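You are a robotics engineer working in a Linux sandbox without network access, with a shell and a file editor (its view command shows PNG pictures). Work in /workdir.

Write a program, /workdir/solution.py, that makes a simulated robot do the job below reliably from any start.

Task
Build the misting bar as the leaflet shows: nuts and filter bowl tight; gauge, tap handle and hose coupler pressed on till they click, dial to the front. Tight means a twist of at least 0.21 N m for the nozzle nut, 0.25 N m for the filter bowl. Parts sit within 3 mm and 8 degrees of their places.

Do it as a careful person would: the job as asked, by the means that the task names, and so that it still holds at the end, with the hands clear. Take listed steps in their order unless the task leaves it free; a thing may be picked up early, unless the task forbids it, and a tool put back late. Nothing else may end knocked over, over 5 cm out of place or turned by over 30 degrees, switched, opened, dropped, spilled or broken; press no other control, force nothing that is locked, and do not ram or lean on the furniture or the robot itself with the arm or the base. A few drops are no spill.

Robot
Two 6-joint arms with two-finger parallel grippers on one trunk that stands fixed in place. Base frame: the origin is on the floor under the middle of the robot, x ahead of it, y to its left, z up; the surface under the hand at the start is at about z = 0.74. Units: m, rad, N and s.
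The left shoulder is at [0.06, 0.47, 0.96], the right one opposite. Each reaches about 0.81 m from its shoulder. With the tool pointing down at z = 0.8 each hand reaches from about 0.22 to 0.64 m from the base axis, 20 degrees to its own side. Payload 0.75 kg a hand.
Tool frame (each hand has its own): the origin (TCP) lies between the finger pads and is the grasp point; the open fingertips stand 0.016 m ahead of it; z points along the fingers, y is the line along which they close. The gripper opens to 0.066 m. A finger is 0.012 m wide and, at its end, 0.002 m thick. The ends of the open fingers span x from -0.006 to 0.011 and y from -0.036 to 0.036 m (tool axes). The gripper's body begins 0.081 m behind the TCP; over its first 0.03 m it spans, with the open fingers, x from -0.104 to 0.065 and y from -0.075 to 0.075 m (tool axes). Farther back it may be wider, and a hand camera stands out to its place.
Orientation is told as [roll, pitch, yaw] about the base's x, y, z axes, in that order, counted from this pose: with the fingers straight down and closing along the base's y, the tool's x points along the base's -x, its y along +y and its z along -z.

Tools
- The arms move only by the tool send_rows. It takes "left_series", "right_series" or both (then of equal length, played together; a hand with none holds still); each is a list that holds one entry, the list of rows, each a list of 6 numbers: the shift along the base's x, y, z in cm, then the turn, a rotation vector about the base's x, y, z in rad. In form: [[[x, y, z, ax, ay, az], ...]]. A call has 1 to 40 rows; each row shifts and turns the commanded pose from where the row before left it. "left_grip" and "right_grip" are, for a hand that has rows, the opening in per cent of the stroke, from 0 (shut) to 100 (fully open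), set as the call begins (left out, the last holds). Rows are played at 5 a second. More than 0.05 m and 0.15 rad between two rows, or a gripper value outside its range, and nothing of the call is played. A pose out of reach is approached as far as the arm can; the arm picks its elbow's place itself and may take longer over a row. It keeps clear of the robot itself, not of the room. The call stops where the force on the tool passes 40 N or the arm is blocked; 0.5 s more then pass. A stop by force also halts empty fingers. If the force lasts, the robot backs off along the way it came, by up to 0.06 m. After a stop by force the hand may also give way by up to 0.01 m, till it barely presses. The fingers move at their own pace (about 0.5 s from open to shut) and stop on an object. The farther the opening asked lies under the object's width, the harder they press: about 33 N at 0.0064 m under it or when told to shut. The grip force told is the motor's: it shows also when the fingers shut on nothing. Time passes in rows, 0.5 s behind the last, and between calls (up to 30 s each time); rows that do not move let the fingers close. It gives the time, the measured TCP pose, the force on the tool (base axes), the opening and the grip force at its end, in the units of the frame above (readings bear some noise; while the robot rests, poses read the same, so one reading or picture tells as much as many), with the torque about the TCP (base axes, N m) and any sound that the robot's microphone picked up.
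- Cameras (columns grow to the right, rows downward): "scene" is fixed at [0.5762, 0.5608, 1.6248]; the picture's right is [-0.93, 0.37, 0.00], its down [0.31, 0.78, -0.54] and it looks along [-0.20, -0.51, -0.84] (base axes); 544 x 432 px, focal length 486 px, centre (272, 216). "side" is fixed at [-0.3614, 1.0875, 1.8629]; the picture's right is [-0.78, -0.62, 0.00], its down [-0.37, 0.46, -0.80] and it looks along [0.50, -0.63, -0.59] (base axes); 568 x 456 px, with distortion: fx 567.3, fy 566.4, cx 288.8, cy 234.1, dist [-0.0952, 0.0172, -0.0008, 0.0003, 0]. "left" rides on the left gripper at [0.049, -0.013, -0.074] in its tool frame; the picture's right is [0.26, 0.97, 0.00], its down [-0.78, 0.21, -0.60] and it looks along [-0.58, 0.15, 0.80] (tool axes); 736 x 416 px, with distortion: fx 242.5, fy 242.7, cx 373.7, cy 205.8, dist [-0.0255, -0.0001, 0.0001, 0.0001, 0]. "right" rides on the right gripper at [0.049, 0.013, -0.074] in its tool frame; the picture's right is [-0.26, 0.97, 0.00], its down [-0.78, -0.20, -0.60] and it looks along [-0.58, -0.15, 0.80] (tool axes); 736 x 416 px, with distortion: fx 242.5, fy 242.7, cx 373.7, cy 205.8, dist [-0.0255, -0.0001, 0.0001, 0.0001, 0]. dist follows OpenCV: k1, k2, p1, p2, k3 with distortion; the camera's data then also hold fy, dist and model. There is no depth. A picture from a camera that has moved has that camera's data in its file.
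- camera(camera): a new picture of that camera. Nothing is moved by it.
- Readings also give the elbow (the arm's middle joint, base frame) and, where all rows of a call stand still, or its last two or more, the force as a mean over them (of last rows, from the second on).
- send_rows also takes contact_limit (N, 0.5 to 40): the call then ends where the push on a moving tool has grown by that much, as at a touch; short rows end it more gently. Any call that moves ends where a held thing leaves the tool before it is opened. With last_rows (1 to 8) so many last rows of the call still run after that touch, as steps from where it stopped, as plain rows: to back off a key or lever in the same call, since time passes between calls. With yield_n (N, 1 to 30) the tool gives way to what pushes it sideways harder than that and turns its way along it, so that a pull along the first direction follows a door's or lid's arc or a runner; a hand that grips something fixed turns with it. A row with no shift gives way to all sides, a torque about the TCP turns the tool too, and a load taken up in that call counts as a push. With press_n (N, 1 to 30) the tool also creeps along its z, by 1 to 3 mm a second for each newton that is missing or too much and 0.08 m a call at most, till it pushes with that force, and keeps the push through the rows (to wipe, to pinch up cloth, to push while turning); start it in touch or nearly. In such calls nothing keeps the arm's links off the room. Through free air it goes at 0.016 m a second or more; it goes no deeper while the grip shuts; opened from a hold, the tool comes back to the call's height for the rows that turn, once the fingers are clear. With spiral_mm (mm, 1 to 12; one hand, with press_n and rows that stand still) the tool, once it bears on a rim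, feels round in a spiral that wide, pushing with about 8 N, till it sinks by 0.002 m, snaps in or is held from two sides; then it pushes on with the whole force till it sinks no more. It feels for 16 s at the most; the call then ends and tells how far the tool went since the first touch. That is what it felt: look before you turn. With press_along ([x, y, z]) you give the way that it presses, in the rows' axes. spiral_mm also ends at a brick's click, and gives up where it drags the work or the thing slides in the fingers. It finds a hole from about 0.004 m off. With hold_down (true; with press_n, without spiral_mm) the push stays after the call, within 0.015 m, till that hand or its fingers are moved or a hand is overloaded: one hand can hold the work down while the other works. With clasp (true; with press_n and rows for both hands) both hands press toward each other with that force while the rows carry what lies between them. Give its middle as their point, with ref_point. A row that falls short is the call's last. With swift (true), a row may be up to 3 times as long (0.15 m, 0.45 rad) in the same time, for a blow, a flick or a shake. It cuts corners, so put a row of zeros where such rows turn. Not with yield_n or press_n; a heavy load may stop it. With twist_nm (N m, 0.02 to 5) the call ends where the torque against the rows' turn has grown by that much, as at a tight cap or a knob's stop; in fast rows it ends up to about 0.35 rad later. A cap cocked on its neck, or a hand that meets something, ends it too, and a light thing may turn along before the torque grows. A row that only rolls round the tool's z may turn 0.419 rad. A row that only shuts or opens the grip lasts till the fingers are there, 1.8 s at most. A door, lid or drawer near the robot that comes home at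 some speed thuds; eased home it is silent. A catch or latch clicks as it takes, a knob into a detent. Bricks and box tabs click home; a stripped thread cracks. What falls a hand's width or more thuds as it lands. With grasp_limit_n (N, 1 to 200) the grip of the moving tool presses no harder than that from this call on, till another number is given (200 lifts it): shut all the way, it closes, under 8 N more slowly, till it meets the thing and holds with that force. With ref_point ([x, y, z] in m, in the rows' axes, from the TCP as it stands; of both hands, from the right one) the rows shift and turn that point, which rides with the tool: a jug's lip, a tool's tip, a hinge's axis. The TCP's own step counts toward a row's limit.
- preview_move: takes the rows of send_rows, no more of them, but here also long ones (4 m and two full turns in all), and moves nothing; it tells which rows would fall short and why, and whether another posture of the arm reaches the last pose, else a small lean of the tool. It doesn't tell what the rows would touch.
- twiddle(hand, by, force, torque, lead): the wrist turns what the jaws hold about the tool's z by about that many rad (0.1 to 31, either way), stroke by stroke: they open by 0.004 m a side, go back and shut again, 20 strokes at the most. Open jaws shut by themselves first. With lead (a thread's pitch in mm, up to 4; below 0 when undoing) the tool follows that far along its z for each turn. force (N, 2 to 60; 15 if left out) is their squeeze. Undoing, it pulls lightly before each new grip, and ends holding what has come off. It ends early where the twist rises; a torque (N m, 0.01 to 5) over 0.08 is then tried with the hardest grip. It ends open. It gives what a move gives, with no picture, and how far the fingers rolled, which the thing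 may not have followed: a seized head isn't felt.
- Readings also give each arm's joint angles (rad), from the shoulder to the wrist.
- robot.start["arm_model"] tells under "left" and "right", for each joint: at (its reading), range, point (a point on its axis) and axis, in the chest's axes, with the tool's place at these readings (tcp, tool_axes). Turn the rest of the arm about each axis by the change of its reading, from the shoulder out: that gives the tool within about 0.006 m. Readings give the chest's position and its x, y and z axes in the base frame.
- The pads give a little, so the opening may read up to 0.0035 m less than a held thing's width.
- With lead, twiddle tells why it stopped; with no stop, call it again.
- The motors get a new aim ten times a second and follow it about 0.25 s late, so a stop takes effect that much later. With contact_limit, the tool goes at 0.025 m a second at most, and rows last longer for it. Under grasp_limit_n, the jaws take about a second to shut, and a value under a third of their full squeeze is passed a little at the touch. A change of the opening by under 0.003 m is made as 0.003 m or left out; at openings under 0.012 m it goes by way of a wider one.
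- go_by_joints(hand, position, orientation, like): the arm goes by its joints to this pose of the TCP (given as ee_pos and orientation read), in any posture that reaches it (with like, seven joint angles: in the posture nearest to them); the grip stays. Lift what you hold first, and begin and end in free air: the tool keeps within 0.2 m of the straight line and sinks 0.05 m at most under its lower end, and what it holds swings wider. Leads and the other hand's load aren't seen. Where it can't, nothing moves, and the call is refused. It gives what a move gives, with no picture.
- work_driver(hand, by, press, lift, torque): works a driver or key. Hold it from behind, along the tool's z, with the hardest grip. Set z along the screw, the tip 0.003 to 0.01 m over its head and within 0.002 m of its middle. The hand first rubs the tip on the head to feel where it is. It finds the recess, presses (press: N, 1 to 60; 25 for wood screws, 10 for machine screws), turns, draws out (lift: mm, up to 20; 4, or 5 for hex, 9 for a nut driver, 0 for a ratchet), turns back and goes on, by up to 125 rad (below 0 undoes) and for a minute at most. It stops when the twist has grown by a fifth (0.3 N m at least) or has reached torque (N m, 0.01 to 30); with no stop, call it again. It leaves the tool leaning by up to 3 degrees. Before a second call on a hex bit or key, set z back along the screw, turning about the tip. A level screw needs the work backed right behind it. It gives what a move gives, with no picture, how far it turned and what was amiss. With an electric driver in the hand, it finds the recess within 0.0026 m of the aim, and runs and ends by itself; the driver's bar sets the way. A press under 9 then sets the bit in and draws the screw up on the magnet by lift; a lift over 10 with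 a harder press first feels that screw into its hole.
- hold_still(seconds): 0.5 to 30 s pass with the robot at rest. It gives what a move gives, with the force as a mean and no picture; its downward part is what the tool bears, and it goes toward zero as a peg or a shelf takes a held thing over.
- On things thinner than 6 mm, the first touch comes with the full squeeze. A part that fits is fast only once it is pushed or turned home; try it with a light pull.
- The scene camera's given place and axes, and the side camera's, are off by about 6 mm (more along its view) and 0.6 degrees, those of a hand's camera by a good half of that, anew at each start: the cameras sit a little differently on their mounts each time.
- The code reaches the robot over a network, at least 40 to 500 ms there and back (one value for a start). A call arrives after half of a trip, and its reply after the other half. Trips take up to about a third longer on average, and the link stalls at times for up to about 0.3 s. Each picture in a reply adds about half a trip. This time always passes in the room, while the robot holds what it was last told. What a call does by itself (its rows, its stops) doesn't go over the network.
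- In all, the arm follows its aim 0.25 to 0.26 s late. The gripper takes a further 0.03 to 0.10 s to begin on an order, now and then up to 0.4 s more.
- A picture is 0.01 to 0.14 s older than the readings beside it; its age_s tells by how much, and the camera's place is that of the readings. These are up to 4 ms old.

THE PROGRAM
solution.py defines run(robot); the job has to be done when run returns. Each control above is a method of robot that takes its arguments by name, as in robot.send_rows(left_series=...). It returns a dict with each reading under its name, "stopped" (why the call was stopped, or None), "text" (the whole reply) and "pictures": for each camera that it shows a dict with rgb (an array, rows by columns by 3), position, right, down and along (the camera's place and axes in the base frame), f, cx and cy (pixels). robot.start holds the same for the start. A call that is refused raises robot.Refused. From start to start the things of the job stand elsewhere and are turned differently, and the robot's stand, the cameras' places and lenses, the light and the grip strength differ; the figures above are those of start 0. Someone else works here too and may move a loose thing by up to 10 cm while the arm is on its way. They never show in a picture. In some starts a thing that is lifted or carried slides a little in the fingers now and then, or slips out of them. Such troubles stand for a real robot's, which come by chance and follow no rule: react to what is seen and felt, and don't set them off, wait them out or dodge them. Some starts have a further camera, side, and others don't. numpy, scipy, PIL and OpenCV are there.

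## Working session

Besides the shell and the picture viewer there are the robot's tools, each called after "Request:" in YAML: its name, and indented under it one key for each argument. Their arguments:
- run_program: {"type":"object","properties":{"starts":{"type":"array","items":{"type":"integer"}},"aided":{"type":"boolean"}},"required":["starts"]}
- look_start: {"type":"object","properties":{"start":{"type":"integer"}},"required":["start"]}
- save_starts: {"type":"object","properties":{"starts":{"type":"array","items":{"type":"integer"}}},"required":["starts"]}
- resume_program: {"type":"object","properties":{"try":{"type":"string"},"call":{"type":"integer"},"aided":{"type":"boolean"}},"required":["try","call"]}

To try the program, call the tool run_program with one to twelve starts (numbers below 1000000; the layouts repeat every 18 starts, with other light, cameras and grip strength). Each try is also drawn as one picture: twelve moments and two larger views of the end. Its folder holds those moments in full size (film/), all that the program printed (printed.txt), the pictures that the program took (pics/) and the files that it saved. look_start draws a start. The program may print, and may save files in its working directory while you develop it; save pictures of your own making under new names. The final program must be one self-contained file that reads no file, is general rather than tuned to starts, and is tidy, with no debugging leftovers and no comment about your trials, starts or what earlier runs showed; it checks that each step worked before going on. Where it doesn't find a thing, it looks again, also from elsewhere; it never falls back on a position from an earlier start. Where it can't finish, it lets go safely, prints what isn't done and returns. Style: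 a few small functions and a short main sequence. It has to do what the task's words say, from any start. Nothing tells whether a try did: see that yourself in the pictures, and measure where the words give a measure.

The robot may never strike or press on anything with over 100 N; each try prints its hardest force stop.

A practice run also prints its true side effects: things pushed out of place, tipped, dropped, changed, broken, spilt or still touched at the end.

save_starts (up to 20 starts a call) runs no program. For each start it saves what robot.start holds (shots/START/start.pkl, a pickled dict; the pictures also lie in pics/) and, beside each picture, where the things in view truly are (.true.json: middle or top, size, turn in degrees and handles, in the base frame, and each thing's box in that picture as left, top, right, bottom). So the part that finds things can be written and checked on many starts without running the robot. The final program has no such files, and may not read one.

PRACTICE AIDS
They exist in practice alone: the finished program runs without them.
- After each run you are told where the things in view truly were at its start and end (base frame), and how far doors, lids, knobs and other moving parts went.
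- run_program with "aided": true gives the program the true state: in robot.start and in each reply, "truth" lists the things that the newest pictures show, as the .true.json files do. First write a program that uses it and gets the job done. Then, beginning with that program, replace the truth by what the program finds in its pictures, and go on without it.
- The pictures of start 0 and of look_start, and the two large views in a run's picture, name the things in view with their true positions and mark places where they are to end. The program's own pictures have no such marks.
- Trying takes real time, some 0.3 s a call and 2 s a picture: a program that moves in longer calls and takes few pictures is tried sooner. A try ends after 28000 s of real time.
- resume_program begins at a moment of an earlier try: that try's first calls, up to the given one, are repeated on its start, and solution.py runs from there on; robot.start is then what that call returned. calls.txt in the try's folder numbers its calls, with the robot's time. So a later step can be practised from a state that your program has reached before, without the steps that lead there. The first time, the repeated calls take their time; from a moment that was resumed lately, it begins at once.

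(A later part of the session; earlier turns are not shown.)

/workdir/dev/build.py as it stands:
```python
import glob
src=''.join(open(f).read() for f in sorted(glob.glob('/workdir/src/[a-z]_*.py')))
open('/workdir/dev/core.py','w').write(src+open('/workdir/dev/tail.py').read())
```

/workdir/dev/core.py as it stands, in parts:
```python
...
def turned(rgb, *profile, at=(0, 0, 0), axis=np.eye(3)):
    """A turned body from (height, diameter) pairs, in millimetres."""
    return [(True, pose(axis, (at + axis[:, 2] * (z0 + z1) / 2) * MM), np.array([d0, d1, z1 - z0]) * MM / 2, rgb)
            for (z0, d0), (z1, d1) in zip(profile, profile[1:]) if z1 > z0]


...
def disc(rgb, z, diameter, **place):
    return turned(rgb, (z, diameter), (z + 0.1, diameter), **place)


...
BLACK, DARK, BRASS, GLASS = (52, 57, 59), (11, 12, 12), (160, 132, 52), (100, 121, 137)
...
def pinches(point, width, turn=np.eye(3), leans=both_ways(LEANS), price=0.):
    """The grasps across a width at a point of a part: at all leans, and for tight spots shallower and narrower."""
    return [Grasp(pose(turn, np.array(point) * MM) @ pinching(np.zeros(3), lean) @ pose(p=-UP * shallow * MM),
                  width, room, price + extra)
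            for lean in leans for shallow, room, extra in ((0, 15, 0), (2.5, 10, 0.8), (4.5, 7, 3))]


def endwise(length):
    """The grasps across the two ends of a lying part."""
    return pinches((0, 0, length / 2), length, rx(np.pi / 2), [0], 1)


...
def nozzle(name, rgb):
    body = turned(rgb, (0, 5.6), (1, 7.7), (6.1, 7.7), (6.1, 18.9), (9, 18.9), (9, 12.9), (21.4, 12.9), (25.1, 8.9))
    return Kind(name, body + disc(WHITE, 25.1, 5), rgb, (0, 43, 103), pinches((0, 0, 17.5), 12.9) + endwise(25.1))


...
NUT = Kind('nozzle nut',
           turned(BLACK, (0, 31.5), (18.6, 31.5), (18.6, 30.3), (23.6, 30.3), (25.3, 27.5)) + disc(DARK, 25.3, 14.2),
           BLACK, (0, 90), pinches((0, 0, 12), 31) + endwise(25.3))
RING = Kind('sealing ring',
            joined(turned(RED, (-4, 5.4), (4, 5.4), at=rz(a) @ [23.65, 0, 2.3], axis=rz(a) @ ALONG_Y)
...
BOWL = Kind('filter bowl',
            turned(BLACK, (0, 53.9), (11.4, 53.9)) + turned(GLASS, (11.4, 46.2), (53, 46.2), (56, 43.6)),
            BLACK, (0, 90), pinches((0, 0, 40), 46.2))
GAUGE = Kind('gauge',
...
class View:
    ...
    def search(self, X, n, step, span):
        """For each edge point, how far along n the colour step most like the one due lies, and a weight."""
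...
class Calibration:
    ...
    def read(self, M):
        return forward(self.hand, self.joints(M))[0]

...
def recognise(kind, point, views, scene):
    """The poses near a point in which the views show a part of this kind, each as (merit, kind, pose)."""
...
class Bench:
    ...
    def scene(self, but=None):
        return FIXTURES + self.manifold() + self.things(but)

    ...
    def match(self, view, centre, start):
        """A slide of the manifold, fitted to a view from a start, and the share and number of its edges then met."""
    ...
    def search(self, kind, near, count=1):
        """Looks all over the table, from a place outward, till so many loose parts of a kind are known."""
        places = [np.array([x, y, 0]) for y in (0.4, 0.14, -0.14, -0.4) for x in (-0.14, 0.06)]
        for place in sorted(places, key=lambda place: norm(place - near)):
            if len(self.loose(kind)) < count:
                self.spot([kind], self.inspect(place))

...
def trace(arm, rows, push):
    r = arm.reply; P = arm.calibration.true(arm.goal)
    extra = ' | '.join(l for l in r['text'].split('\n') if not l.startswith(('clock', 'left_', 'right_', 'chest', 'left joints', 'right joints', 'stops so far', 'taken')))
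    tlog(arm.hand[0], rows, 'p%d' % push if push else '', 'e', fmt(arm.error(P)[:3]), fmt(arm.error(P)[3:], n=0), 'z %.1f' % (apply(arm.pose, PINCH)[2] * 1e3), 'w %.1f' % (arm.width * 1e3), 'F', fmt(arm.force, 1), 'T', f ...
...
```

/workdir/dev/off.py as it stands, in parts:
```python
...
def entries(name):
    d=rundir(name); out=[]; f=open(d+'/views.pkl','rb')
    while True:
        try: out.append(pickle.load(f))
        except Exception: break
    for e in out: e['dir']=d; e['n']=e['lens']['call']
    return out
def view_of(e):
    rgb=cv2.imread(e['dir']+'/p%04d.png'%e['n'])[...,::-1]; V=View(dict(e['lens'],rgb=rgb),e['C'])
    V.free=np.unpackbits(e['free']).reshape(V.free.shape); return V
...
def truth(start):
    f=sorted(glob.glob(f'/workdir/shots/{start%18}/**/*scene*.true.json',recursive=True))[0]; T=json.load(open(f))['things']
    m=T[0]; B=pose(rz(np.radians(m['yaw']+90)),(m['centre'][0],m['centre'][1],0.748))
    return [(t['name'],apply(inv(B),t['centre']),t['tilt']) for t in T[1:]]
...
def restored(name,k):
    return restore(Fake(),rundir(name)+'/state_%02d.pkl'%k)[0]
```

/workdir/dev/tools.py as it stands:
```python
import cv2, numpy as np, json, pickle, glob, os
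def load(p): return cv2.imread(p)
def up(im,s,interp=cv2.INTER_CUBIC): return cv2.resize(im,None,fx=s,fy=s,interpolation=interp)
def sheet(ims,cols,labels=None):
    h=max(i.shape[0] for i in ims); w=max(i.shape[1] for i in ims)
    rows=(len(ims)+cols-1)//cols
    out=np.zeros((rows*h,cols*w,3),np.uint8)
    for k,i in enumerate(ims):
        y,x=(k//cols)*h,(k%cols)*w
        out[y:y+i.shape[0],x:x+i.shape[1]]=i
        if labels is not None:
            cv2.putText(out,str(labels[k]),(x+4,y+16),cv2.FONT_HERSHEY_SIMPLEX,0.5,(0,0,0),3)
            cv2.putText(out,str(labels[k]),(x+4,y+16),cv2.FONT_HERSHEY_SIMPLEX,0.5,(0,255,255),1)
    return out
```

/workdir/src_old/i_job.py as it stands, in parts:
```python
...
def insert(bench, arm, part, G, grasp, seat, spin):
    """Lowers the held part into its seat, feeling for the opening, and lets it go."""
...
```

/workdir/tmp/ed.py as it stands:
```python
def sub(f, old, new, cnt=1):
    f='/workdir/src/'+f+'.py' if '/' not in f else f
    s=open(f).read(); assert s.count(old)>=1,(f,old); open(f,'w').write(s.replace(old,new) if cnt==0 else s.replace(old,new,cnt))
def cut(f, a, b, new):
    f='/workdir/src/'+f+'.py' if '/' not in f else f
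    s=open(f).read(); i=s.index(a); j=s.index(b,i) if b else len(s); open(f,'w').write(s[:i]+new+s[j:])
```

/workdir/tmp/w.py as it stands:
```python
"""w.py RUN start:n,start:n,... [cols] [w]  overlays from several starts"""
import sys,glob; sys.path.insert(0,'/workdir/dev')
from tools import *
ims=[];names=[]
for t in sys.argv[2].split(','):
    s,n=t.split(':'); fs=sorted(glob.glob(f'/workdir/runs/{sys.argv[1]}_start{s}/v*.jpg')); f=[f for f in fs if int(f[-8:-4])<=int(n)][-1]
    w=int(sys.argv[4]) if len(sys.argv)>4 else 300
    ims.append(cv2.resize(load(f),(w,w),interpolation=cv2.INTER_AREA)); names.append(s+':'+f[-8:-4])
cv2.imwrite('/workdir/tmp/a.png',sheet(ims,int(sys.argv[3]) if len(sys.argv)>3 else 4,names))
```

```bash
cd /workdir; python tmp/w.py 031 81:118,81:120,81:127,81:129,81:131,81:138,81:146,81:157,81:221 3 560
```

```text
(no output)
```

View /workdir/tmp/a.png

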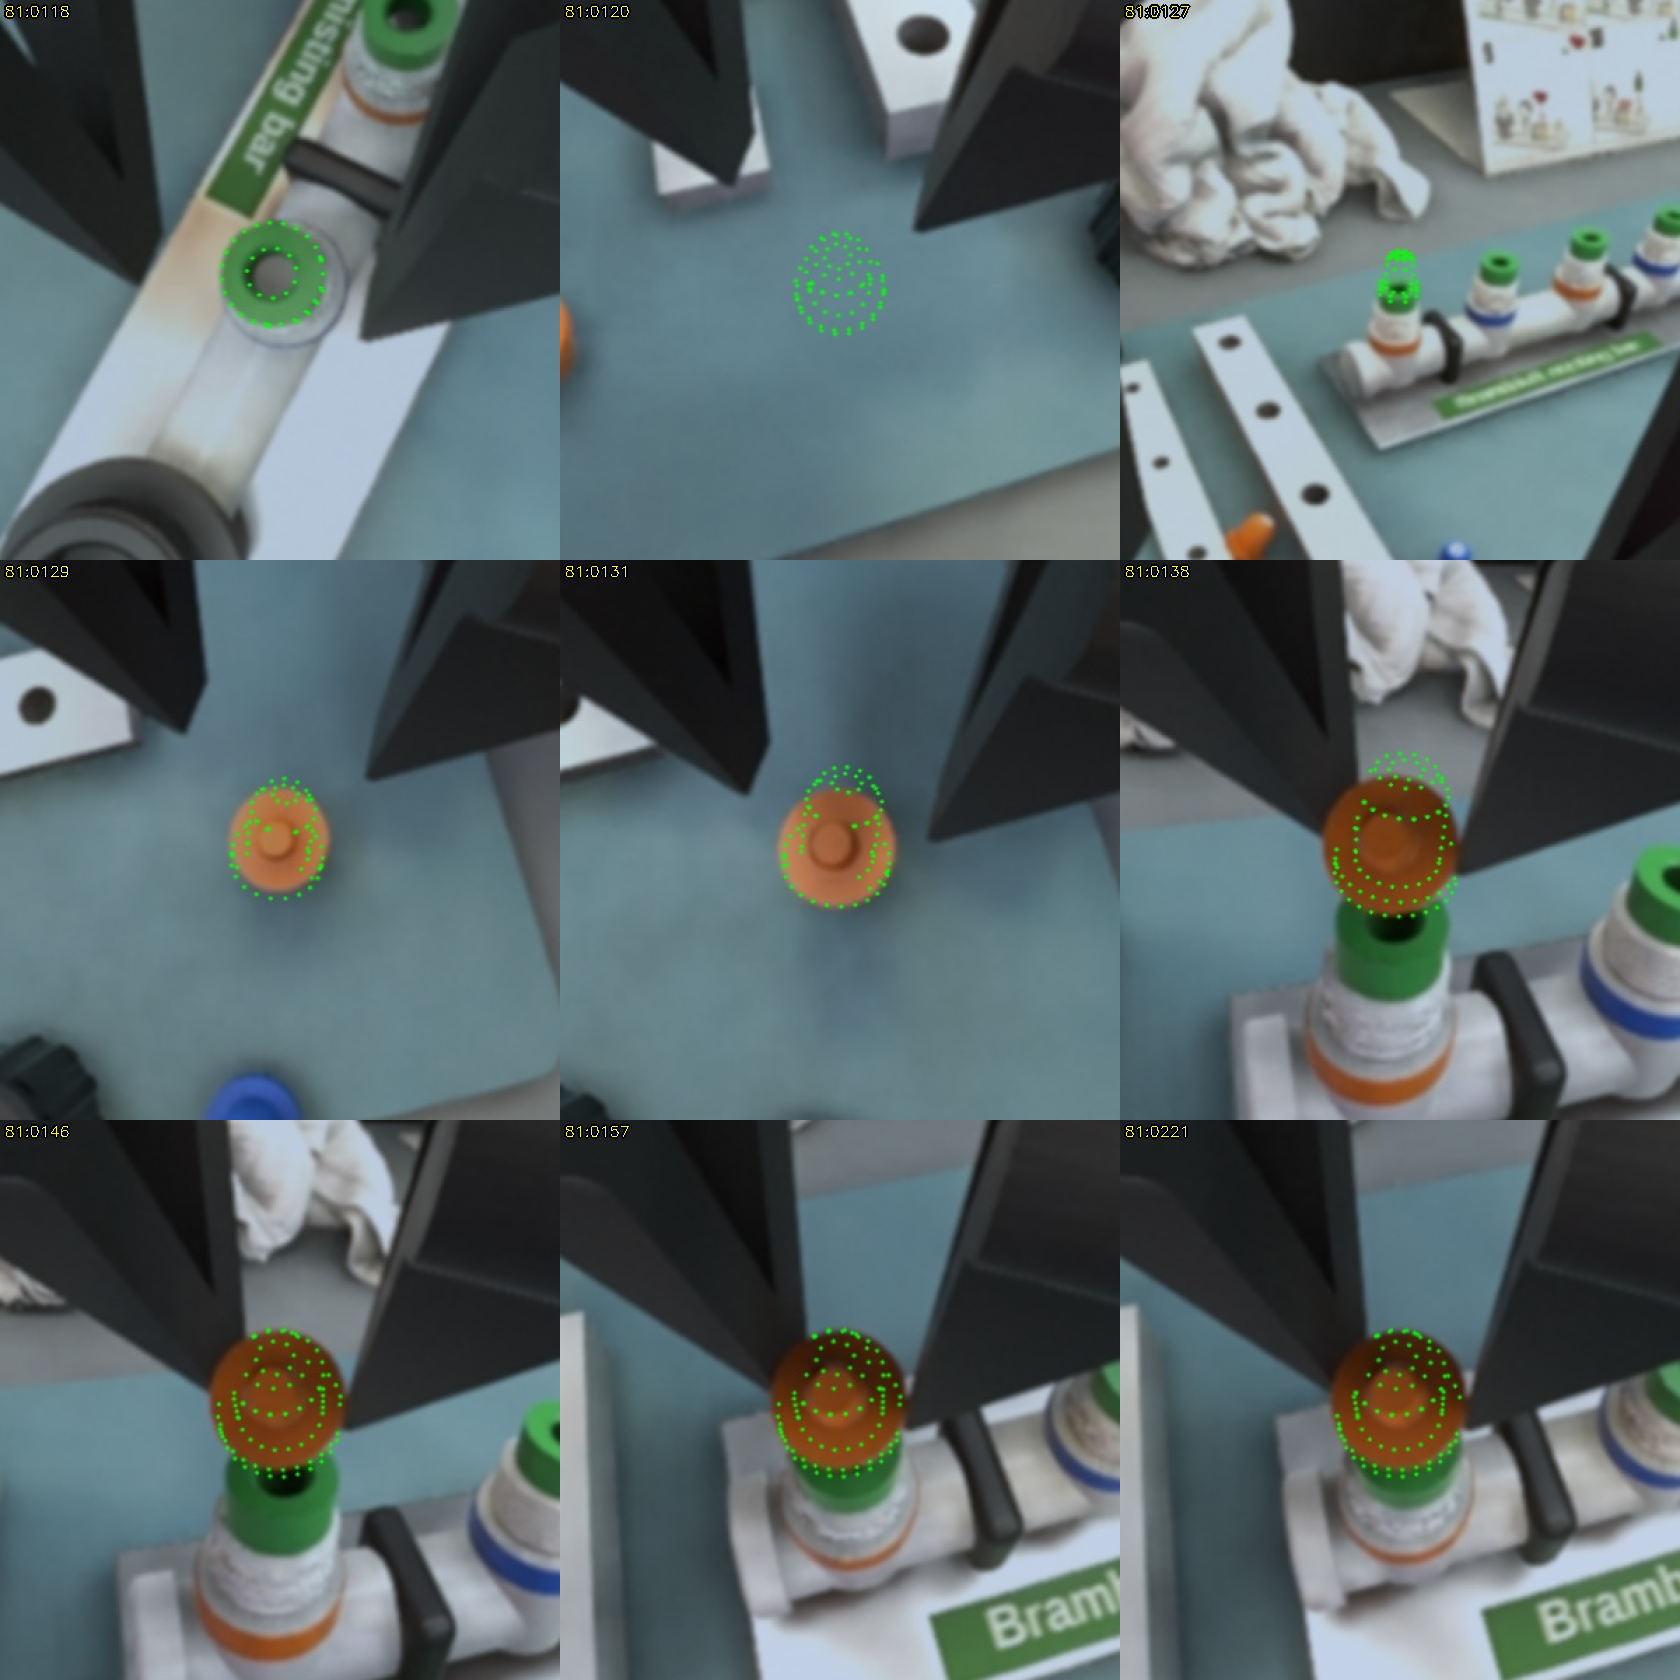

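```bash
cd /workdir; grep -n "check" runs/031_start81/trace.txt | sed -n 20,50p; cat dev/off.py | head -80; sed -n 1,60p src/h_bench.py >/dev/null; grep -n "DEV" src/h_bench.py src/i_job.py | head -50
```

```text
import os,sys,pickle,glob,time,json
exec(open('/workdir/dev/build.py').read())
import core
from core import *
from tools import sheet,up
core.log=core.tlog=lambda *a:None
core.note_fit=lambda *a:None
def rundir(name): return glob.glob('/workdir/runs/'+name if '*' in name else '/workdir/runs/'+name.replace('_','_start'))[0]
def entries(name):
    d=rundir(name); out=[]; f=open(d+'/views.pkl','rb')
    while True:
        try: out.append(pickle.load(f))
        except Exception: break
    for e in out: e['dir']=d; e['n']=e['lens']['call']
    return out
def view_of(e):
    rgb=cv2.imread(e['dir']+'/p%04d.png'%e['n'])[...,::-1]; V=View(dict(e['lens'],rgb=rgb),e['C'])
    V.free=np.unpackbits(e['free']).reshape(V.free.shape); return V
def bench_of(e=None):
    b=Bench.__new__(Bench); b.bar=np.eye(4); b.bands=[ORANGE,BLUE,ORANGE,BLUE]; b.parts=[]
    if e and 'parts' in e:
        b.bar=e['bar']
        for n,M,f in e['parts']: b.parts.append(Part(KINDS[n],M)); b.parts[-1].fitted=f; b.parts[-1].pose=M
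    return b
def truth(start):
    f=sorted(glob.glob(f'/workdir/shots/{start%18}/**/*scene*.true.json',recursive=True))[0]; T=json.load(open(f))['things']
    m=T[0]; B=pose(rz(np.radians(m['yaw']+90)),(m['centre'][0],m['centre'][1],0.748))
    return [(t['name'],apply(inv(B),t['centre']),t['tilt']) for t in T[1:]]
class Fake:
    def __init__(s): s.start=pickle.load(open('/workdir/shots/4/start.pkl','rb'))
def restored(name,k):
    return restore(Fake(),rundir(name)+'/state_%02d.pkl'%k)[0]
src/h_bench.py:78:            log('   regain', fmt(apply(motion, centre) - centre), '%.2f' % share, met)  # DEV
src/h_bench.py:81:        self.seen = share, met  # DEV
src/h_bench.py:90:        note_look(self, arm, view, *self.seen)  # DEV
src/h_bench.py:112:        log('survey', arm.hand, fmt([v.share for v in views.values()], 1, 2), np.degrees(arm.calibration.x[:6]).round(1))  # DEV
src/h_bench.py:138:                log('found', kind.name, round(merit), show(self.parts[-1].pose))  # DEV
src/h_bench.py:166:        note_fit(part, M, views[-1], scene, share, gain / (covered + 5), good / (covered + 5))  # DEV
src/i_job.py:65:    log('   in hand', '%.2f' % shown, len(fits), fmt(offset(inv(inv(part.pose) @ tool), inv(G))))  # DEV
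src/i_job.py:66:    note_fit(part, part.pose, view, nearby(bench.scene(part), part.middle), shown, 0, 0)  # DEV
src/i_job.py:101:        log('   sunk, left', fmt(left))  # DEV
src/i_job.py:136:    log('   sighted', '%.2f' % shown, sits, fmt(d), 'z', fmt(M[2, 3]))  # DEV
src/i_job.py:190:    log(part.kind.name, 'direct' if direct else 'detour', arm.hand, 'cost %.1f' % cost, 'lean %.0f' % np.degrees(angle(grasp.G[:3, 2], -UP)), 'w', fmt(grasp.width), show(part.pose), '->', show(target))  # DEV
src/i_job.py:213:        log('screw', self.arm.hand, 'lean %.0f' % np.degrees(self.lean), 'yaws %.2f %.2f' % (self.first, self.last))  # DEV
src/i_job.py:249:        log('   turned %.2f' % turn, '%.2f' % self.arm.torque[2], 'drag', fmt(drag[:2]), 'pull', fmt(self.pull[:2]))  # DEV
src/i_job.py:383:            setback(trouble)  # DEV
src/i_job.py:402:    [dump('survey', v, share=v.share) for v in views]  # DEV
```

```bash
cd /workdir; grep -n "found\|fit\|in hand" runs/031_start81/trace.txt | cut -c1-200 | sed -n 1,80p; grep -n "def note_fit" -A14 dev/*.py | head -40
```

```text
15:22 ## found nozzle nut 816 [86.0 434.5 0.0] tilt 0 dir -56 yaw -0
16:22 ## found nozzle nut 762 [102.8 355.4 0.0] tilt 0 dir -57 yaw -0
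17:22 ## found gauge 671 [-66.1 -363.8 11.9] tilt 90 dir -91 yaw 89
18:22 ## found sealing ring 638 [-29.9 -300.0 9.5] tilt 0 dir 4 yaw 1
19:22 ## found nozzle nut 609 [-183.9 244.9 0.0] tilt 0 dir 149 yaw -0
20:22 ## found filter bowl 585 [-202.5 -240.4 0.0] tilt 0 dir 23 yaw 0
21:22 ## found tap handle 523 [-128.9 -253.2 7.5] tilt 95 dir -3 yaw -3
22:22 ## found nozzle nut 490 [-108.0 425.2 0.0] tilt 0 dir -58 yaw -0
23:22 ## found filter screen 302 [47.6 -483.8 -7.5] tilt 0 dir -5 yaw -1
24:22 ## found tip strainer 219 [-43.8 416.2 0.0] tilt 0 dir -127 yaw 0
25:22 ## found tip strainer 204 [-65.8 368.1 0.0] tilt 0 dir -136 yaw -0
26:22 ## found tip strainer 196 [-76.9 240.9 0.0] tilt 0 dir 156 yaw 0
27:22 ## found tip strainer 181 [-142.9 364.0 0.0] tilt 0 dir 58 yaw 0
28:22 ## found orange nozzle 174 [-68.5 326.7 1.8] tilt 41 dir -88 yaw 92
29:22 ## found orange nozzle 154 [-176.1 320.0 0.0] tilt 0 dir -144 yaw 0
30:22 ## found blue nozzle 133 [-155.1 434.1 0.0] tilt 0 dir -70 yaw 0
31:22 ## found blue nozzle 130 [-119.9 243.8 0.0] tilt 0 dir -52 yaw 0
32:22 ## found hose coupler 111 [-114.9 -380.2 0.0] tilt 0 dir 48 yaw -0
38:24    fit tip strainer share 0.52 gain 0.74 good 0.83 [-0.0 -0.1 0.0] [-2 -11 0]
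41:26    fit tip strainer share 0.46 gain 0.76 good 0.84 [0.2 -0.1 -0.0] [-2 -4 0]
50:34    fit tip strainer share 0.46 gain 0.55 good 0.63 [1.2 -0.6 0.3] [1 -0 0]
51:34    fit tip strainer share 0.56 gain 0.63 good 0.69 [2.7 -1.5 0.3] [-38 -66 0]
52:34 ##    in hand 0.56 2 [-3.1 0.0 -0.3 -1.2 -76.3 -0.1]
53:34    fit tip strainer share 0.56 gain 0.00 good 0.00 [0.0 0.0 0.0] [0 0 0]
66:45    fit tip strainer share 0.74 gain 0.85 good 0.89 [0.5 -0.0 0.9] [22 5 -0]
72:47    fit tip strainer share 0.74 gain 0.77 good 0.88 [0.2 0.0 -0.0] [-0 -3 0]
75:49    fit tip strainer share 0.70 gain 0.75 good 0.88 [-0.1 0.0 -0.1] [1 -0 -0]
84:57    fit tip strainer share 0.51 gain 0.54 good 0.69 [0.2 -0.1 -0.0] [1 -1 -0]
85:57    fit tip strainer share 0.55 gain 0.56 good 0.70 [0.9 -0.3 -0.3] [-6 -21 0]
86:57 ##    in hand 0.51 2 [-0.2 0.0 0.1 -1.2 -0.3 0.3]
87:57    fit tip strainer share 0.51 gain 0.00 good 0.00 [0.0 0.0 0.0] [0 0 0]
101:69    fit tip strainer share 0.76 gain 0.88 good 0.90 [0.2 -0.2 0.7] [6 -9 0]
107:71    fit tip strainer share 0.74 gain 0.68 good 0.80 [0.3 0.1 -0.1] [2 -7 -0]
110:73    fit tip strainer share 0.75 gain 0.73 good 0.82 [-0.2 -0.2 -0.0] [-2 -3 0]
118:80    fit tip strainer share 0.55 gain 0.60 good 0.74 [0.8 -0.6 0.3] [2 -2 0]
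119:80    fit tip strainer share 0.66 gain 0.60 good 0.75 [0.9 -0.1 0.4] [25 -6 -0]
120:80 ##    in hand 0.66 2 [-0.7 0.6 -0.2 -21.1 13.6 4.8]
121:80    fit tip strainer share 0.66 gain 0.00 good 0.00 [0.0 0.0 0.0] [0 0 0]
136:93    fit tip strainer share 0.79 gain 0.90 good 0.92 [0.3 0.2 1.2] [-4 -6 -0]
142:95    fit tip strainer share 0.60 gain 0.62 good 0.64 [-0.2 0.0 0.1] [3 1 -0]
145:97    fit tip strainer share 0.53 gain 0.63 good 0.67 [-0.0 0.2 0.1] [5 -0 -0]
153:104    fit tip strainer share 0.55 gain 0.48 good 0.70 [-0.1 0.1 -0.5] [0 1 0]
154:104    fit tip strainer share 0.53 gain 0.48 good 0.69 [-0.1 0.5 -0.6] [15 7 0]
155:104 ##    in hand 0.55 2 [-0.3 0.0 0.4 -0.7 -0.5 -0.3]
156:104    fit tip strainer share 0.55 gain 0.00 good 0.00 [0.0 0.0 0.0] [0 0 0]
172:118    fit tip strainer share 0.77 gain 0.61 good 0.73 [0.0 -0.0 1.1] [8 13 -0]
178:120    fit orange nozzle share 0.00 gain -0.98 good 0.00 [0.0 0.0 0.0] [0 0 0]
187:127    fit orange nozzle share 0.05 gain -0.76 good 0.02 [-0.0 -0.0 -0.0] [1 -0 -0]
189:127 ## found orange nozzle 109 [-168.2 392.3 2.2] tilt 44 dir -117 yaw 63
193:129    fit orange nozzle share 0.20 gain 0.72 good 0.80 [0.0 -1.4 -0.0] [-1 0 -16]
196:131    fit orange nozzle share 0.26 gain 0.72 good 0.82 [-0.6 -1.8 0.0] [2 -2 -22]
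204:138    fit orange nozzle share 0.13 gain 0.73 good 0.86 [-0.3 0.5 -0.0] [2 -0 -0]
205:138    fit orange nozzle share 0.12 gain 0.73 good 0.86 [-0.7 0.9 0.5] [6 5 -0]
206:138    fit orange nozzle share 0.12 gain 0.73 good 0.86 [-0.7 0.9 0.5] [6 5 -0]
207:138    fit orange nozzle share 0.24 gain 0.84 good 0.85 [-0.9 0.9 -0.4] [-47 -78 -1]
208:138    fit orange nozzle share 0.14 gain 0.60 good 0.79 [1.0 0.1 1.7] [-36 -61 0]
209:138    fit orange nozzle share 0.14 gain 0.63 good 0.81 [-1.9 1.0 -1.0] [22 36 -0]
210:138    fit orange nozzle share 0.11 gain 0.64 good 0.82 [-2.7 1.9 -1.1] [69 111 1]
211:138    fit orange nozzle share 0.15 gain 0.53 good 0.75 [-0.0 0.1 -0.2] [0 -1 -0]
212:138    fit orange nozzle share 0.13 gain 0.68 good 0.78 [-0.8 0.4 -0.2] [2 6 0]
213:138    fit orange nozzle share 0.17 gain 0.82 good 0.84 [-0.6 0.5 1.3] [-23 -34 -1]
214:138    fit orange nozzle share 0.15 gain 0.63 good 0.75 [-0.0 0.2 -0.5] [-41 -70 0]
215:138    fit orange nozzle share 0.06 gain 0.46 good 0.73 [-0.8 0.5 -0.7] [9 17 -0]
216:138    fit orange nozzle share 0.04 gain 0.48 good 0.74 [-0.5 0.2 -0.9] [-6 -13 1]
217:138    fit orange nozzle share 0.14 gain 0.59 good 0.78 [-2.5 1.5 -1.3] [27 44 -1]
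218:138    fit orange nozzle share 0.03 gain 0.14 good 0.57 [-0.2 0.1 -0.4] [-0 0 0]
219:138    fit orange nozzle share 0.01 gain 0.17 good 0.60 [-0.7 0.5 -0.7] [2 4 0]
220:138    fit orange nozzle share 0.08 gain 0.06 good 0.52 [0.1 -0.1 1.1] [46 79 -1]
221:138    fit orange nozzle share 0.10 gain 0.61 good 0.80 [0.6 -0.4 -0.2] [-23 -43 0]
222:138    fit orange nozzle share 0.05 gain 0.48 good 0.74 [0.5 -0.4 0.6] [8 16 -0]
223:138    fit orange nozzle share 0.12 gain 0.64 good 0.81 [0.5 -0.4 -1.8] [-29 -60 -2]
224:138    fit orange nozzle share 0.10 gain 0.58 good 0.71 [0.6 -0.6 0.1] [10 12 -0]
225:138    fit orange nozzle share 0.25 gain 0.82 good 0.84 [0.9 0.2 2.5] [-21 -38 0]
226:138    fit orange nozzle share 0.08 gain 0.53 good 0.70 [0.9 -0.7 0.2] [14 23 -0]
227:138    fit orange nozzle share 0.15 gain 0.62 good 0.78 [1.1 -0.9 0.4] [-12 -23 0]
228:138    fit orange nozzle share 0.31 gain 0.85 good 0.85 [1.2 -0.0 2.0] [-95 -170 2]
229:138    fit orange nozzle share 0.11 gain 0.51 good 0.71 [1.4 -1.0 -1.1] [-40 -64 1]
230:138    fit orange nozzle share 0.08 gain 0.58 good 0.72 [0.4 -0.3 2.3] [35 56 -0]
231:138    fit orange nozzle share 0.08 gain 0.52 good 0.66 [1.1 -0.7 0.2] [-24 -45 1]
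232:138    fit orange nozzle share 0.19 gain 0.61 good 0.74 [3.8 -2.2 1.6] [-55 -100 -1]
dev/core.py:1831:def note_fit(part, M, view, scene, share, gain, good):
dev/core.py-1832-    tlog('   fit', part.kind.name, 'share %.2f gain %.2f good %.2f' % (share, gain, good), fmt(offset(M, part.pose)[:3]), fmt(offset(M, part.pose)[3:], n=0))
dev/core.py-1833-    cv2.imwrite('v%04d.jpg' % DEV['n'], picture_of(view, [view.edges(part.kind.shape.at(M), scene, 0.02)[0]], 2, (*view.pixels(apply(M, part.kind.middle)), 100)))
dev/core.py-1834-class Abort(Exception): pass
dev/core.py-1835-def dump(kind, view, **more):
dev/core.py-1836-    if 'dump' not in DEV: DEV['dump'] = open('views.pkl', 'wb')
dev/core.py-1837-    pickle.dump(dict(what=kind, lens=view.lens, C=view.C, free=np.packbits(view.free), **more), DEV['dump']); DEV['dump'].flush()
dev/core.py-1838-def parts_of(bench): return [(p.kind.name, p.pose, p.fitted) for p in bench.parts]
dev/core.py-1839-def setback(trouble):
dev/core.py-1840-    log('SETBACK', trouble); DEV['setbacks'] += 1
dev/core.py-1841-    if DEV['setbacks'] > SETBACKS: raise Abort('setbacks')
dev/core.py-1842-class Counted:
dev/core.py-1843-    def __init__(s, robot): s._r = robot; s.start = robot.start; s.Refused = robot.Refused
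dev/core.py-1844-    def __getattr__(s, name):
dev/core.py-1845-        f = getattr(s._r, name)
--
dev/tail.py:29:def note_fit(part, M, view, scene, share, gain, good):
dev/tail.py-30-    tlog('   fit', part.kind.name, 'share %.2f gain %.2f good %.2f' % (share, gain, good), fmt(offset(M, part.pose)[:3]), fmt(offset(M, part.pose)[3:], n=0))
dev/tail.py-31-    cv2.imwrite('v%04d.jpg' % DEV['n'], picture_of(view, [view.edges(part.kind.shape.at(M), scene, 0.02)[0]], 2, (*view.pixels(apply(M, part.kind.middle)), 100)))
dev/tail.py-32-class Abort(Exception): pass
dev/tail.py-33-def dump(kind, view, **more):
dev/tail.py-34-    if 'dump' not in DEV: DEV['dump'] = open('views.pkl', 'wb')
dev/tail.py-35-    pickle.dump(dict(what=kind, lens=view.lens, C=view.C, free=np.packbits(view.free), **more), DEV['dump']); DEV['dump'].flush()
dev/tail.py-36-def parts_of(bench): return [(p.kind.name, p.pose, p.fitted) for p in bench.parts]
dev/tail.py-37-def setback(trouble):
dev/tail.py-38-    log('SETBACK', trouble); DEV['setbacks'] += 1
dev/tail.py-39-    if DEV['setbacks'] > SETBACKS: raise Abort('setbacks')
dev/tail.py-40-class Counted:
dev/tail.py-41-    def __init__(s, robot): s._r = robot; s.start = robot.start; s.Refused = robot.Refused
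dev/tail.py-42-    def __getattr__(s, name):
dev/tail.py-43-        f = getattr(s._r, name)
```

```bash
cd /workdir; python - <<'E'
import glob,re,collections
rows=collections.defaultdict(list)
for d in sorted(glob.glob('runs/03[01]_start*')+glob.glob('runs/029_start*')):
    L=open(d+'/trace.txt').read().split('\n'); k=0
    for l in L:
        if re.search(r'## .* (direct|detour) ',l): k=2; continue
        if 'SETBACK' in l: k=0
        m=re.match(r'(\d+)\s+fit (.*) share ([\d.]+) gain ([-\d.]+) good ([\d.]+)',l)
        if m and k:
            k-=1; rows[m[2]].append((float(m[3]),float(m[4]),d[5:],m[1]))
import numpy as np
for k,v in rows.items():
    v=sorted(x for x in v if x[1]>0.1); print(k,len(v),np.percentile([x[0] for x in v],[5,25,50]).round(2),[(a,b,c.replace('start',''),n) for a,b,c,n in v[:6]])
E
```

```text
tip strainer 288 [0.51 0.64 0.74] [(0.35, 0.83, '031_84', '50'), (0.38, 0.77, '031_75', '58'), (0.39, 0.79, '029_38', '50'), (0.42, 0.84, '031_84', '48'), (0.44, 0.81, '031_89', '52'), (0.44, 0.84, '029_38', '48')]
orange nozzle 158 [0.52 0.64 0.69] [(0.13, 0.45, '031_81', '295'), (0.14, 0.56, '031_81', '293'), (0.2, 0.72, '031_81', '129'), (0.26, 0.72, '031_81', '131'), (0.32, 0.78, '031_73', '166'), (0.33, 0.79, '031_73', '164')]
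blue nozzle 156 [0.54 0.61 0.68] [(0.41, 0.88, '031_84', '150'), (0.47, 0.89, '030_66', '145'), (0.49, 0.89, '031_84', '152'), (0.52, 0.88, '030_62', '146'), (0.52, 0.9, '029_44', '144'), (0.53, 0.91, '030_66', '149')]
nozzle nut 286 [0.73 0.84 0.88] [(0.61, 0.79, '030_59', '477'), (0.65, 0.78, '030_59', '479'), (0.66, 0.62, '030_59', '496'), (0.67, 0.37, '029_38', '571'), (0.67, 0.65, '030_59', '399'), (0.67, 0.72, '030_69', '586')]
sealing ring 70 [0.88 0.91 0.93] [(0.85, 0.95, '029_44', '538'), (0.87, 0.97, '030_57', '749'), (0.88, 0.97, '030_64', '623'), (0.88, 0.97, '030_70', '617'), (0.89, 0.96, '029_44', '542'), (0.89, 0.96, '030_54', '759')]
filter screen 70 [0.53 0.61 0.64] [(0.51, 0.34, '031_83', '606'), (0.51, 0.42, '031_87', '733'), (0.52, 0.36, '029_38', '710'), (0.53, 0.31, '029_47', '590'), (0.53, 0.31, '031_83', '603'), (0.53, 0.37, '030_69', '752')]
filter bowl 62 [0.45 0.55 0.58] [(0.42, 0.11, '030_66', '703'), (0.42, 0.28, '031_79', '586'), (0.43, 0.29, '029_43', '617'), (0.45, 0.11, '031_83', '632'), (0.45, 0.25, '029_38', '736'), (0.46, 0.12, '030_66', '701')]
gauge 84 [0.8  0.86 0.88] [(0.72, 0.5, '029_45', '807'), (0.76, 0.37, '031_81', '968'), (0.78, 0.56, '030_58', '734'), (0.79, 0.51, '029_38', '817'), (0.8, 0.39, '030_58', '736'), (0.81, 0.35, '031_87', '862')]
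tap handle 218 [0.45 0.61 0.71] [(0.35, 0.92, '029_53', '962'), (0.36, 0.91, '029_47', '801'), (0.36, 0.92, '029_53', '965'), (0.36, 0.95, '029_52', '931'), (0.38, 0.94, '029_46', '811'), (0.4, 0.88, '029_43', '844')]
hose coupler 44 [0.47 0.57 0.62] [(0.44, 0.14, '031_83', '883'), (0.46, 0.15, '029_47', '842'), (0.47, 0.13, '031_75', '1107'), (0.47, 0.18, '029_43', '895'), (0.49, 0.59, '030_66', '913'), (0.53, 0.68, '030_56', '893')]
```

```bash
cd /workdir; python tmp/w.py 031 81:293,81:295,81:302,81:314,81:324,81:327,73:164,73:166,84:50 3 460; grep -n "^2[5-9][0-9] .*##\|^3[0-2][0-9] .*##" runs/031_start81/trace.txt | cut -c1-190
```

```text
710:253 ##    in hand 0.45 2 [0.0 0.1 0.2 2.1 1.7 -1.4]
716:257 ##    sunk, left [0.9]
721:260 ##    sighted 0.60 True [0.3 -1.0 1.3 0.0 -1.9 0.0] z [63.4]
722:260 ## == STEP 5 blue nozzle real 726 cpu 108
723:260 ## blue nozzle direct left cost 0.2 lean 12 w [12.9] [-119.9 243.8 0.0] tilt 0 dir -52 yaw -60 -> [0.8 154.2 62.6] tilt 0 dir 8 yaw -30
739:271 ##    in hand 0.40 2 [-1.5 -0.1 0.1 3.3 -1.7 -0.7]
746:276 ##    sunk, left [1.1]
751:279 ##    sighted 0.48 True [0.3 -0.3 1.7 1.6 -4.0 -0.0] z [63.8]
752:279 ## == STEP 6 orange nozzle real 755 cpu 112
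765:291 ## found orange nozzle 148 [-180.3 399.5 11.2] tilt 102 dir -63 yaw 117
766:291 ## orange nozzle detour left cost 5.2 lean 77 w [12.9] [-180.3 399.5 11.2] tilt 102 dir -63 yaw -63 -> [-166.6 144.5 2.0] tilt 43 dir 40 yaw 40
809:302 ##    in hand 0.14 29 [-4.1 -0.0 -0.1 -0.3 109.8 2.4]
844:306 ##    in hand 0.14 29 [-0.2 -0.0 0.2 0.0 0.5 -0.3]
851:311 ##    sunk, left [0.8]
856:314 ## SETBACK the orange nozzle did not stay as it was set down
865:321 ##    sighted 0.00 0.0 [0.0 -0.0 0.6 0.8 0.5 0.0] z [62.7]
866:321 ## found orange nozzle 225 [-170.6 131.5 11.7] tilt 105 dir 60 yaw -120
867:321 ## orange nozzle direct left cost 5.9 lean 64 w [12.9] [-170.6 131.5 11.7] tilt 105 dir 60 yaw -120 -> [-0.1 95.6 62.6] tilt 0 dir 20 yaw -165
```

View /workdir/tmp/a.png

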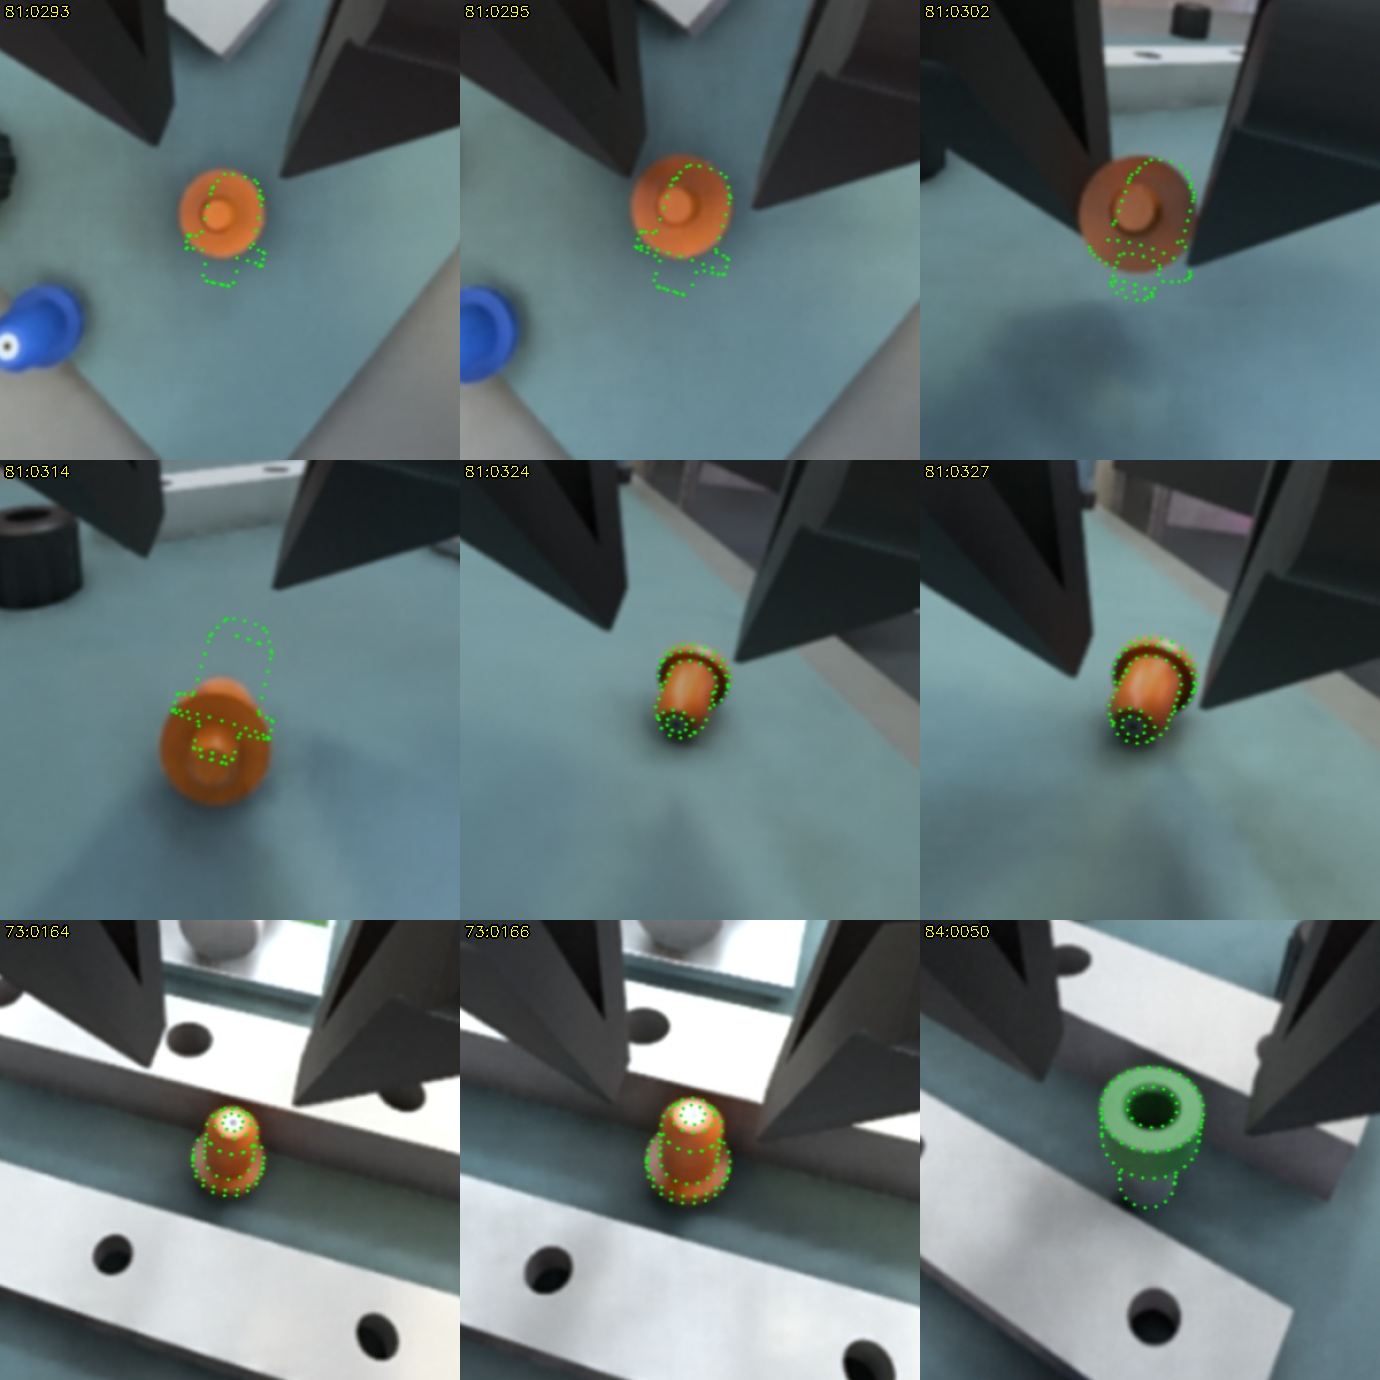

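```bash
cd /workdir; cat > tmp/q1.py <<'E'
exec(open('/workdir/dev/off.py').read())
import collections
c=collections.defaultdict(list)
for s in range(18):
    for n,p,t in truth(s): c[n].append(round(t))
for n,v in c.items(): print(n,sorted(collections.Counter(v).items()))
print([ (n,(p*1000).round(),t) for n,p,t in truth(81) if 'nozzle' in n and 'nut' not in n])
E
python tmp/q1.py; for d in runs/029_* runs/030_* runs/031_*; do grep -h -A3 "not where it was seen" $d/notes.txt | grep -v sighted | cut -c1-130 | head -2 | sed "s|^|${d:5} |"; done | head -70
```

```text
029_start43 121 SETBACK the orange nozzle is not where it was seen
029_start43 128 found orange nozzle 228 [-143.3 143.6 11.2] tilt 103 dir 107 yaw -73
029_start47 124 SETBACK the orange nozzle is not where it was seen
029_start47 131 found orange nozzle 247 [-82.6 386.1 11.2] tilt 103 dir 11 yaw -169
029_start50 171 SETBACK the orange nozzle is not where it was seen
029_start50 178 found orange nozzle 267 [-113.4 139.8 11.1] tilt 102 dir 85 yaw -95
029_start52 876 SETBACK the tap handle is not where it was seen
029_start52 884 found tap handle 697 [-105.3 53.6 7.7] tilt 96 dir 51 yaw 51
030_start58 192 SETBACK the blue nozzle is not where it was seen
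030_start58 199 found blue nozzle 199 [71.7 157.5 2.0] tilt 43 dir 75 yaw -105
030_start59 187 SETBACK the blue nozzle is not where it was seen
030_start59 194 found blue nozzle 199 [4.2 382.5 1.9] tilt 43 dir -2 yaw 178
030_start64 126 SETBACK the orange nozzle is not where it was seen
030_start64 133 found orange nozzle 197 [-6.6 376.5 11.2] tilt 103 dir 32 yaw -148
030_start67 784 SETBACK the tap handle is not where it was seen
030_start67 791 found tap handle 539 [-146.4 -90.3 7.3] tilt 94 dir -114 yaw -114
031_start74 123 SETBACK the orange nozzle is not where it was seen
031_start74 130 found orange nozzle 208 [-89.0 390.4 11.2] tilt 103 dir 178 yaw -2
031_start75 24 SETBACK the tip strainer is not where it was seen
031_start75 31 found tip strainer 93 [25.0 368.9 6.1] tilt 81 dir 33 yaw -147
031_start79 122 SETBACK the orange nozzle is not where it was seen
031_start79 129 found orange nozzle 205 [-196.1 129.2 11.3] tilt 103 dir 79 yaw -101
031_start81 120 SETBACK the orange nozzle is not where it was seen
031_start81 127 found orange nozzle 109 [-168.2 392.3 2.2] tilt 44 dir -117 yaw 63
031_start87 205 SETBACK the blue nozzle is not where it was seen
031_start87 212 found blue nozzle 194 [97.7 400.4 11.2] tilt 103 dir -158 yaw 22Traceback (most recent call last):
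  File "/workdir/tmp/q1.py", line 1, in <module>
    exec(open('/workdir/dev/off.py').read())
    ~~~~^^^^^^^^^^^^^^^^^^^^^^^^^^^^^^^^^^^^
  File "<string>", line 3, in <module>
ModuleNotFoundError: No module named 'core'
```

```bash
cd /workdir; head -5 tmp/p8.py; cat dev/build.py; (cd tmp; sed -i 's|^exec(open.*off.py.*|import sys; sys.path.insert(0,"/workdir/dev")\nfrom off import *|' q1.py; python q1.py)
```

```text
import sys; sys.path.insert(0,'/workdir/dev')
from off import *
for a in sys.argv[1:]:
    name,k=a.split(':'); b=restored(name,int(k)); seat=leaflet(b.bands)[int(k)]; t=time.time()
    part,m=choose(b,seat); print(a,show(part.pose),'%.1f'%m[0],*([m[1].hand,'lean %.0f'%np.degrees(angle(m[2].G[:3,2],-UP)),show(m[4])] if m[0]<np.inf else []),'t %.0f'%(time.time()-t),flush=True)
import glob
src=''.join(open(f).read() for f in sorted(glob.glob('/workdir/src/[a-z]_*.py')))
open('/workdir/dev/core.py','w').write(src+open('/workdir/dev/tail.py').read())
tip strainer [(0, 64), (48, 1), (49, 1), (50, 2), (51, 2), (80, 2)]
misting nozzle [(0, 61), (43, 5), (103, 6)]
sealing ring [(0, 18)]
filter screen [(0, 17), (90, 1)]
nozzle nut [(0, 72)]
filter bowl [(0, 18)]
[('misting nozzle', array([-69., 318.,  11.]), 43), ('misting nozzle', array([-120.,  244.,   12.]), 0), ('misting nozzle', array([-176.,  320.,   12.]), 0), ('misting nozzle', array([-155.,  434.,   12.]), 0)]
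```

```bash
cd /workdir/tmp; python - <<'E'
from ed import *
sub('b_parts',"rgb, (0, 43, 103), pinches((0, 0, 17.5), 12.9) + endwise(25.1))","rgb, (0, 43, 103, 180),\n                pinches((0, 0, 17.5), 12.9) + endwise(25.1))")
sub('b_parts',"""           turned(BLACK, (0, 31.5), (18.6, 31.5), (18.6, 30.3), (23.6, 30.3), (25.3, 27.5)) + disc(DARK, 25.3, 14.2),
           BLACK, (0, 90), pinches""","""           turned(BLACK, (0, 31.5), (18.6, 31.5), (18.6, 30.3), (23.6, 30.3), (25.3, 27.5))
           + disc(DARK, 25.3, 14.2) + disc(DARK, -0.1, 23.5),
           BLACK, (0, 90, 180), pinches""")
sub('b_parts',"BLACK, (0, 90), pinches((0, 0, 40), 46.2))","BLACK, (0, 90, 180), pinches((0, 0, 40), 46.2))")
E
cat > q2.py <<'E'
import sys; sys.path.insert(0,'/workdir/dev')
from off import *
for name in sys.argv[1:]:
    E=[e for e in entries(name) if e['what']=='survey']; views=[view_of(e) for e in E]
    b=restored(name,0); known=b.parts; b.parts=[]; out=[]
    for p in known:
        if p.kind in (NUT,BOWL) or 'nozzle' in p.kind.name:
            r=recognise(p.kind,p.middle,views,b.scene())
            up=max([m for m,k,M in r if M[2,2]<-0.9],default=0); other=max([m for m,k,M in r if M[2,2]>=-0.9],default=0)
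            out.append('%s %.2f'%(p.kind.name[-3:],up/max(other,1)))
    print(name,' | '.join(out),flush=True)
E
python q2.py 031_73 031_74 031_75 031_77 031_79 031_81 031_83 031_84 031_86 031_87 031_88 031_89 030_54 030_56 030_57 030_58 030_59 030_60 030_62 030_64
```

```text
031_73 owl 0.00 | nut 0.61 | nut 0.48 | nut 0.52 | nut 0.50 | zle 0.00 | zle 0.66 | zle 0.86 | zle 0.00
031_74 nut 0.58 | nut 0.43 | nut 0.39 | nut 0.40 | owl 0.00 | zle 0.00 | zle 0.00 | zle 0.00 | zle 0.00
031_75 owl 0.00 | nut 0.44 | nut 0.44 | nut 0.43 | nut 0.41 | zle 0.00 | zle 1.11 | zle 0.00 | zle 0.00
031_77 nut 0.59 | nut 0.44 | owl 0.00 | nut 0.40 | nut 0.00 | zle 0.00 | zle 0.00 | zle 0.81 | zle 0.60
031_79 nut 0.54 | nut 0.41 | nut 0.37 | nut 0.43 | owl 0.00 | zle 0.00 | zle 0.00 | zle 0.99 | zle 0.00
031_81 nut 0.56 | nut 0.56 | nut 0.41 | owl 0.00 | nut 0.54 | zle 0.00 | zle 0.00 | zle 0.00 | zle 0.80
031_83 nut 0.42 | nut 0.39 | nut 0.40 | nut 0.40 | owl 0.00 | zle 0.00 | zle 0.63 | zle 0.74 | zle 0.00
031_84 nut 0.54 | nut 0.52 | nut 0.40 | nut 0.37 | owl 0.00 | zle 0.00 | zle 0.00 | zle 0.96 | zle 0.72
031_86 nut 0.62 | owl 0.00 | nut 0.43 | nut 0.38 | nut 0.00 | zle 0.60 | zle 0.00 | zle 0.72 | zle 0.00
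031_87 owl 0.00 | nut 0.52 | nut 0.34 | nut 0.32 | nut 0.00 | zle 0.00 | zle 0.61 | zle 0.00 | zle 0.00
031_88 nut 0.42 | nut 0.39 | nut 0.38 | nut 0.34 | zle 0.00 | zle 0.00 | zle 0.00 | zle 0.00 | owl 0.00
031_89 nut 0.60 | nut 0.49 | nut 0.40 | nut 0.41 | owl 0.00 | zle 0.67 | zle 0.71 | zle 0.83 | zle 0.87
030_54 nut 0.56 | owl 0.00 | nut 0.37 | nut 0.39 | nut 0.00 | zle 0.00 | zle 0.72 | zle 0.00 | zle 1.06
030_56 nut 0.59 | nut 0.43 | nut 0.39 | nut 0.43 | owl 0.00 | zle 0.00 | zle 0.00 | zle 0.00 | zle 0.00
030_57 owl 0.00 | nut 0.40 | nut 0.42 | nut 0.41 | nut 0.42 | zle 0.00 | zle 0.00 | zle 1.06 | zle 0.00
030_58 nut 0.47 | nut 0.37 | nut 0.00 | nut 0.28 | zle 0.00 | zle 0.00 | zle 0.61 | owl 0.00 | zle 0.00
030_59 nut 0.59 | nut 0.44 | owl 0.00 | nut 0.39 | nut 0.00 | zle 0.00 | zle 0.78 | zle 0.70 | zle 0.00
030_60 nut 0.58 | nut 0.42 | nut 0.38 | nut 0.36 | owl 0.00 | zle 0.00 | zle 0.00 | zle 0.00 | zle 0.00
030_62 nut 0.45 | nut 0.38 | nut 0.32 | nut 0.34 | owl 0.00 | zle 0.00 | zle 0.00 | zle 0.00 | zle 0.00
030_64 nut 0.42 | nut 0.42 | nut 0.45 | nut 0.44 | owl 0.00 | zle 0.00 | zle 0.98 | zle 0.00 | zle 0.79
```

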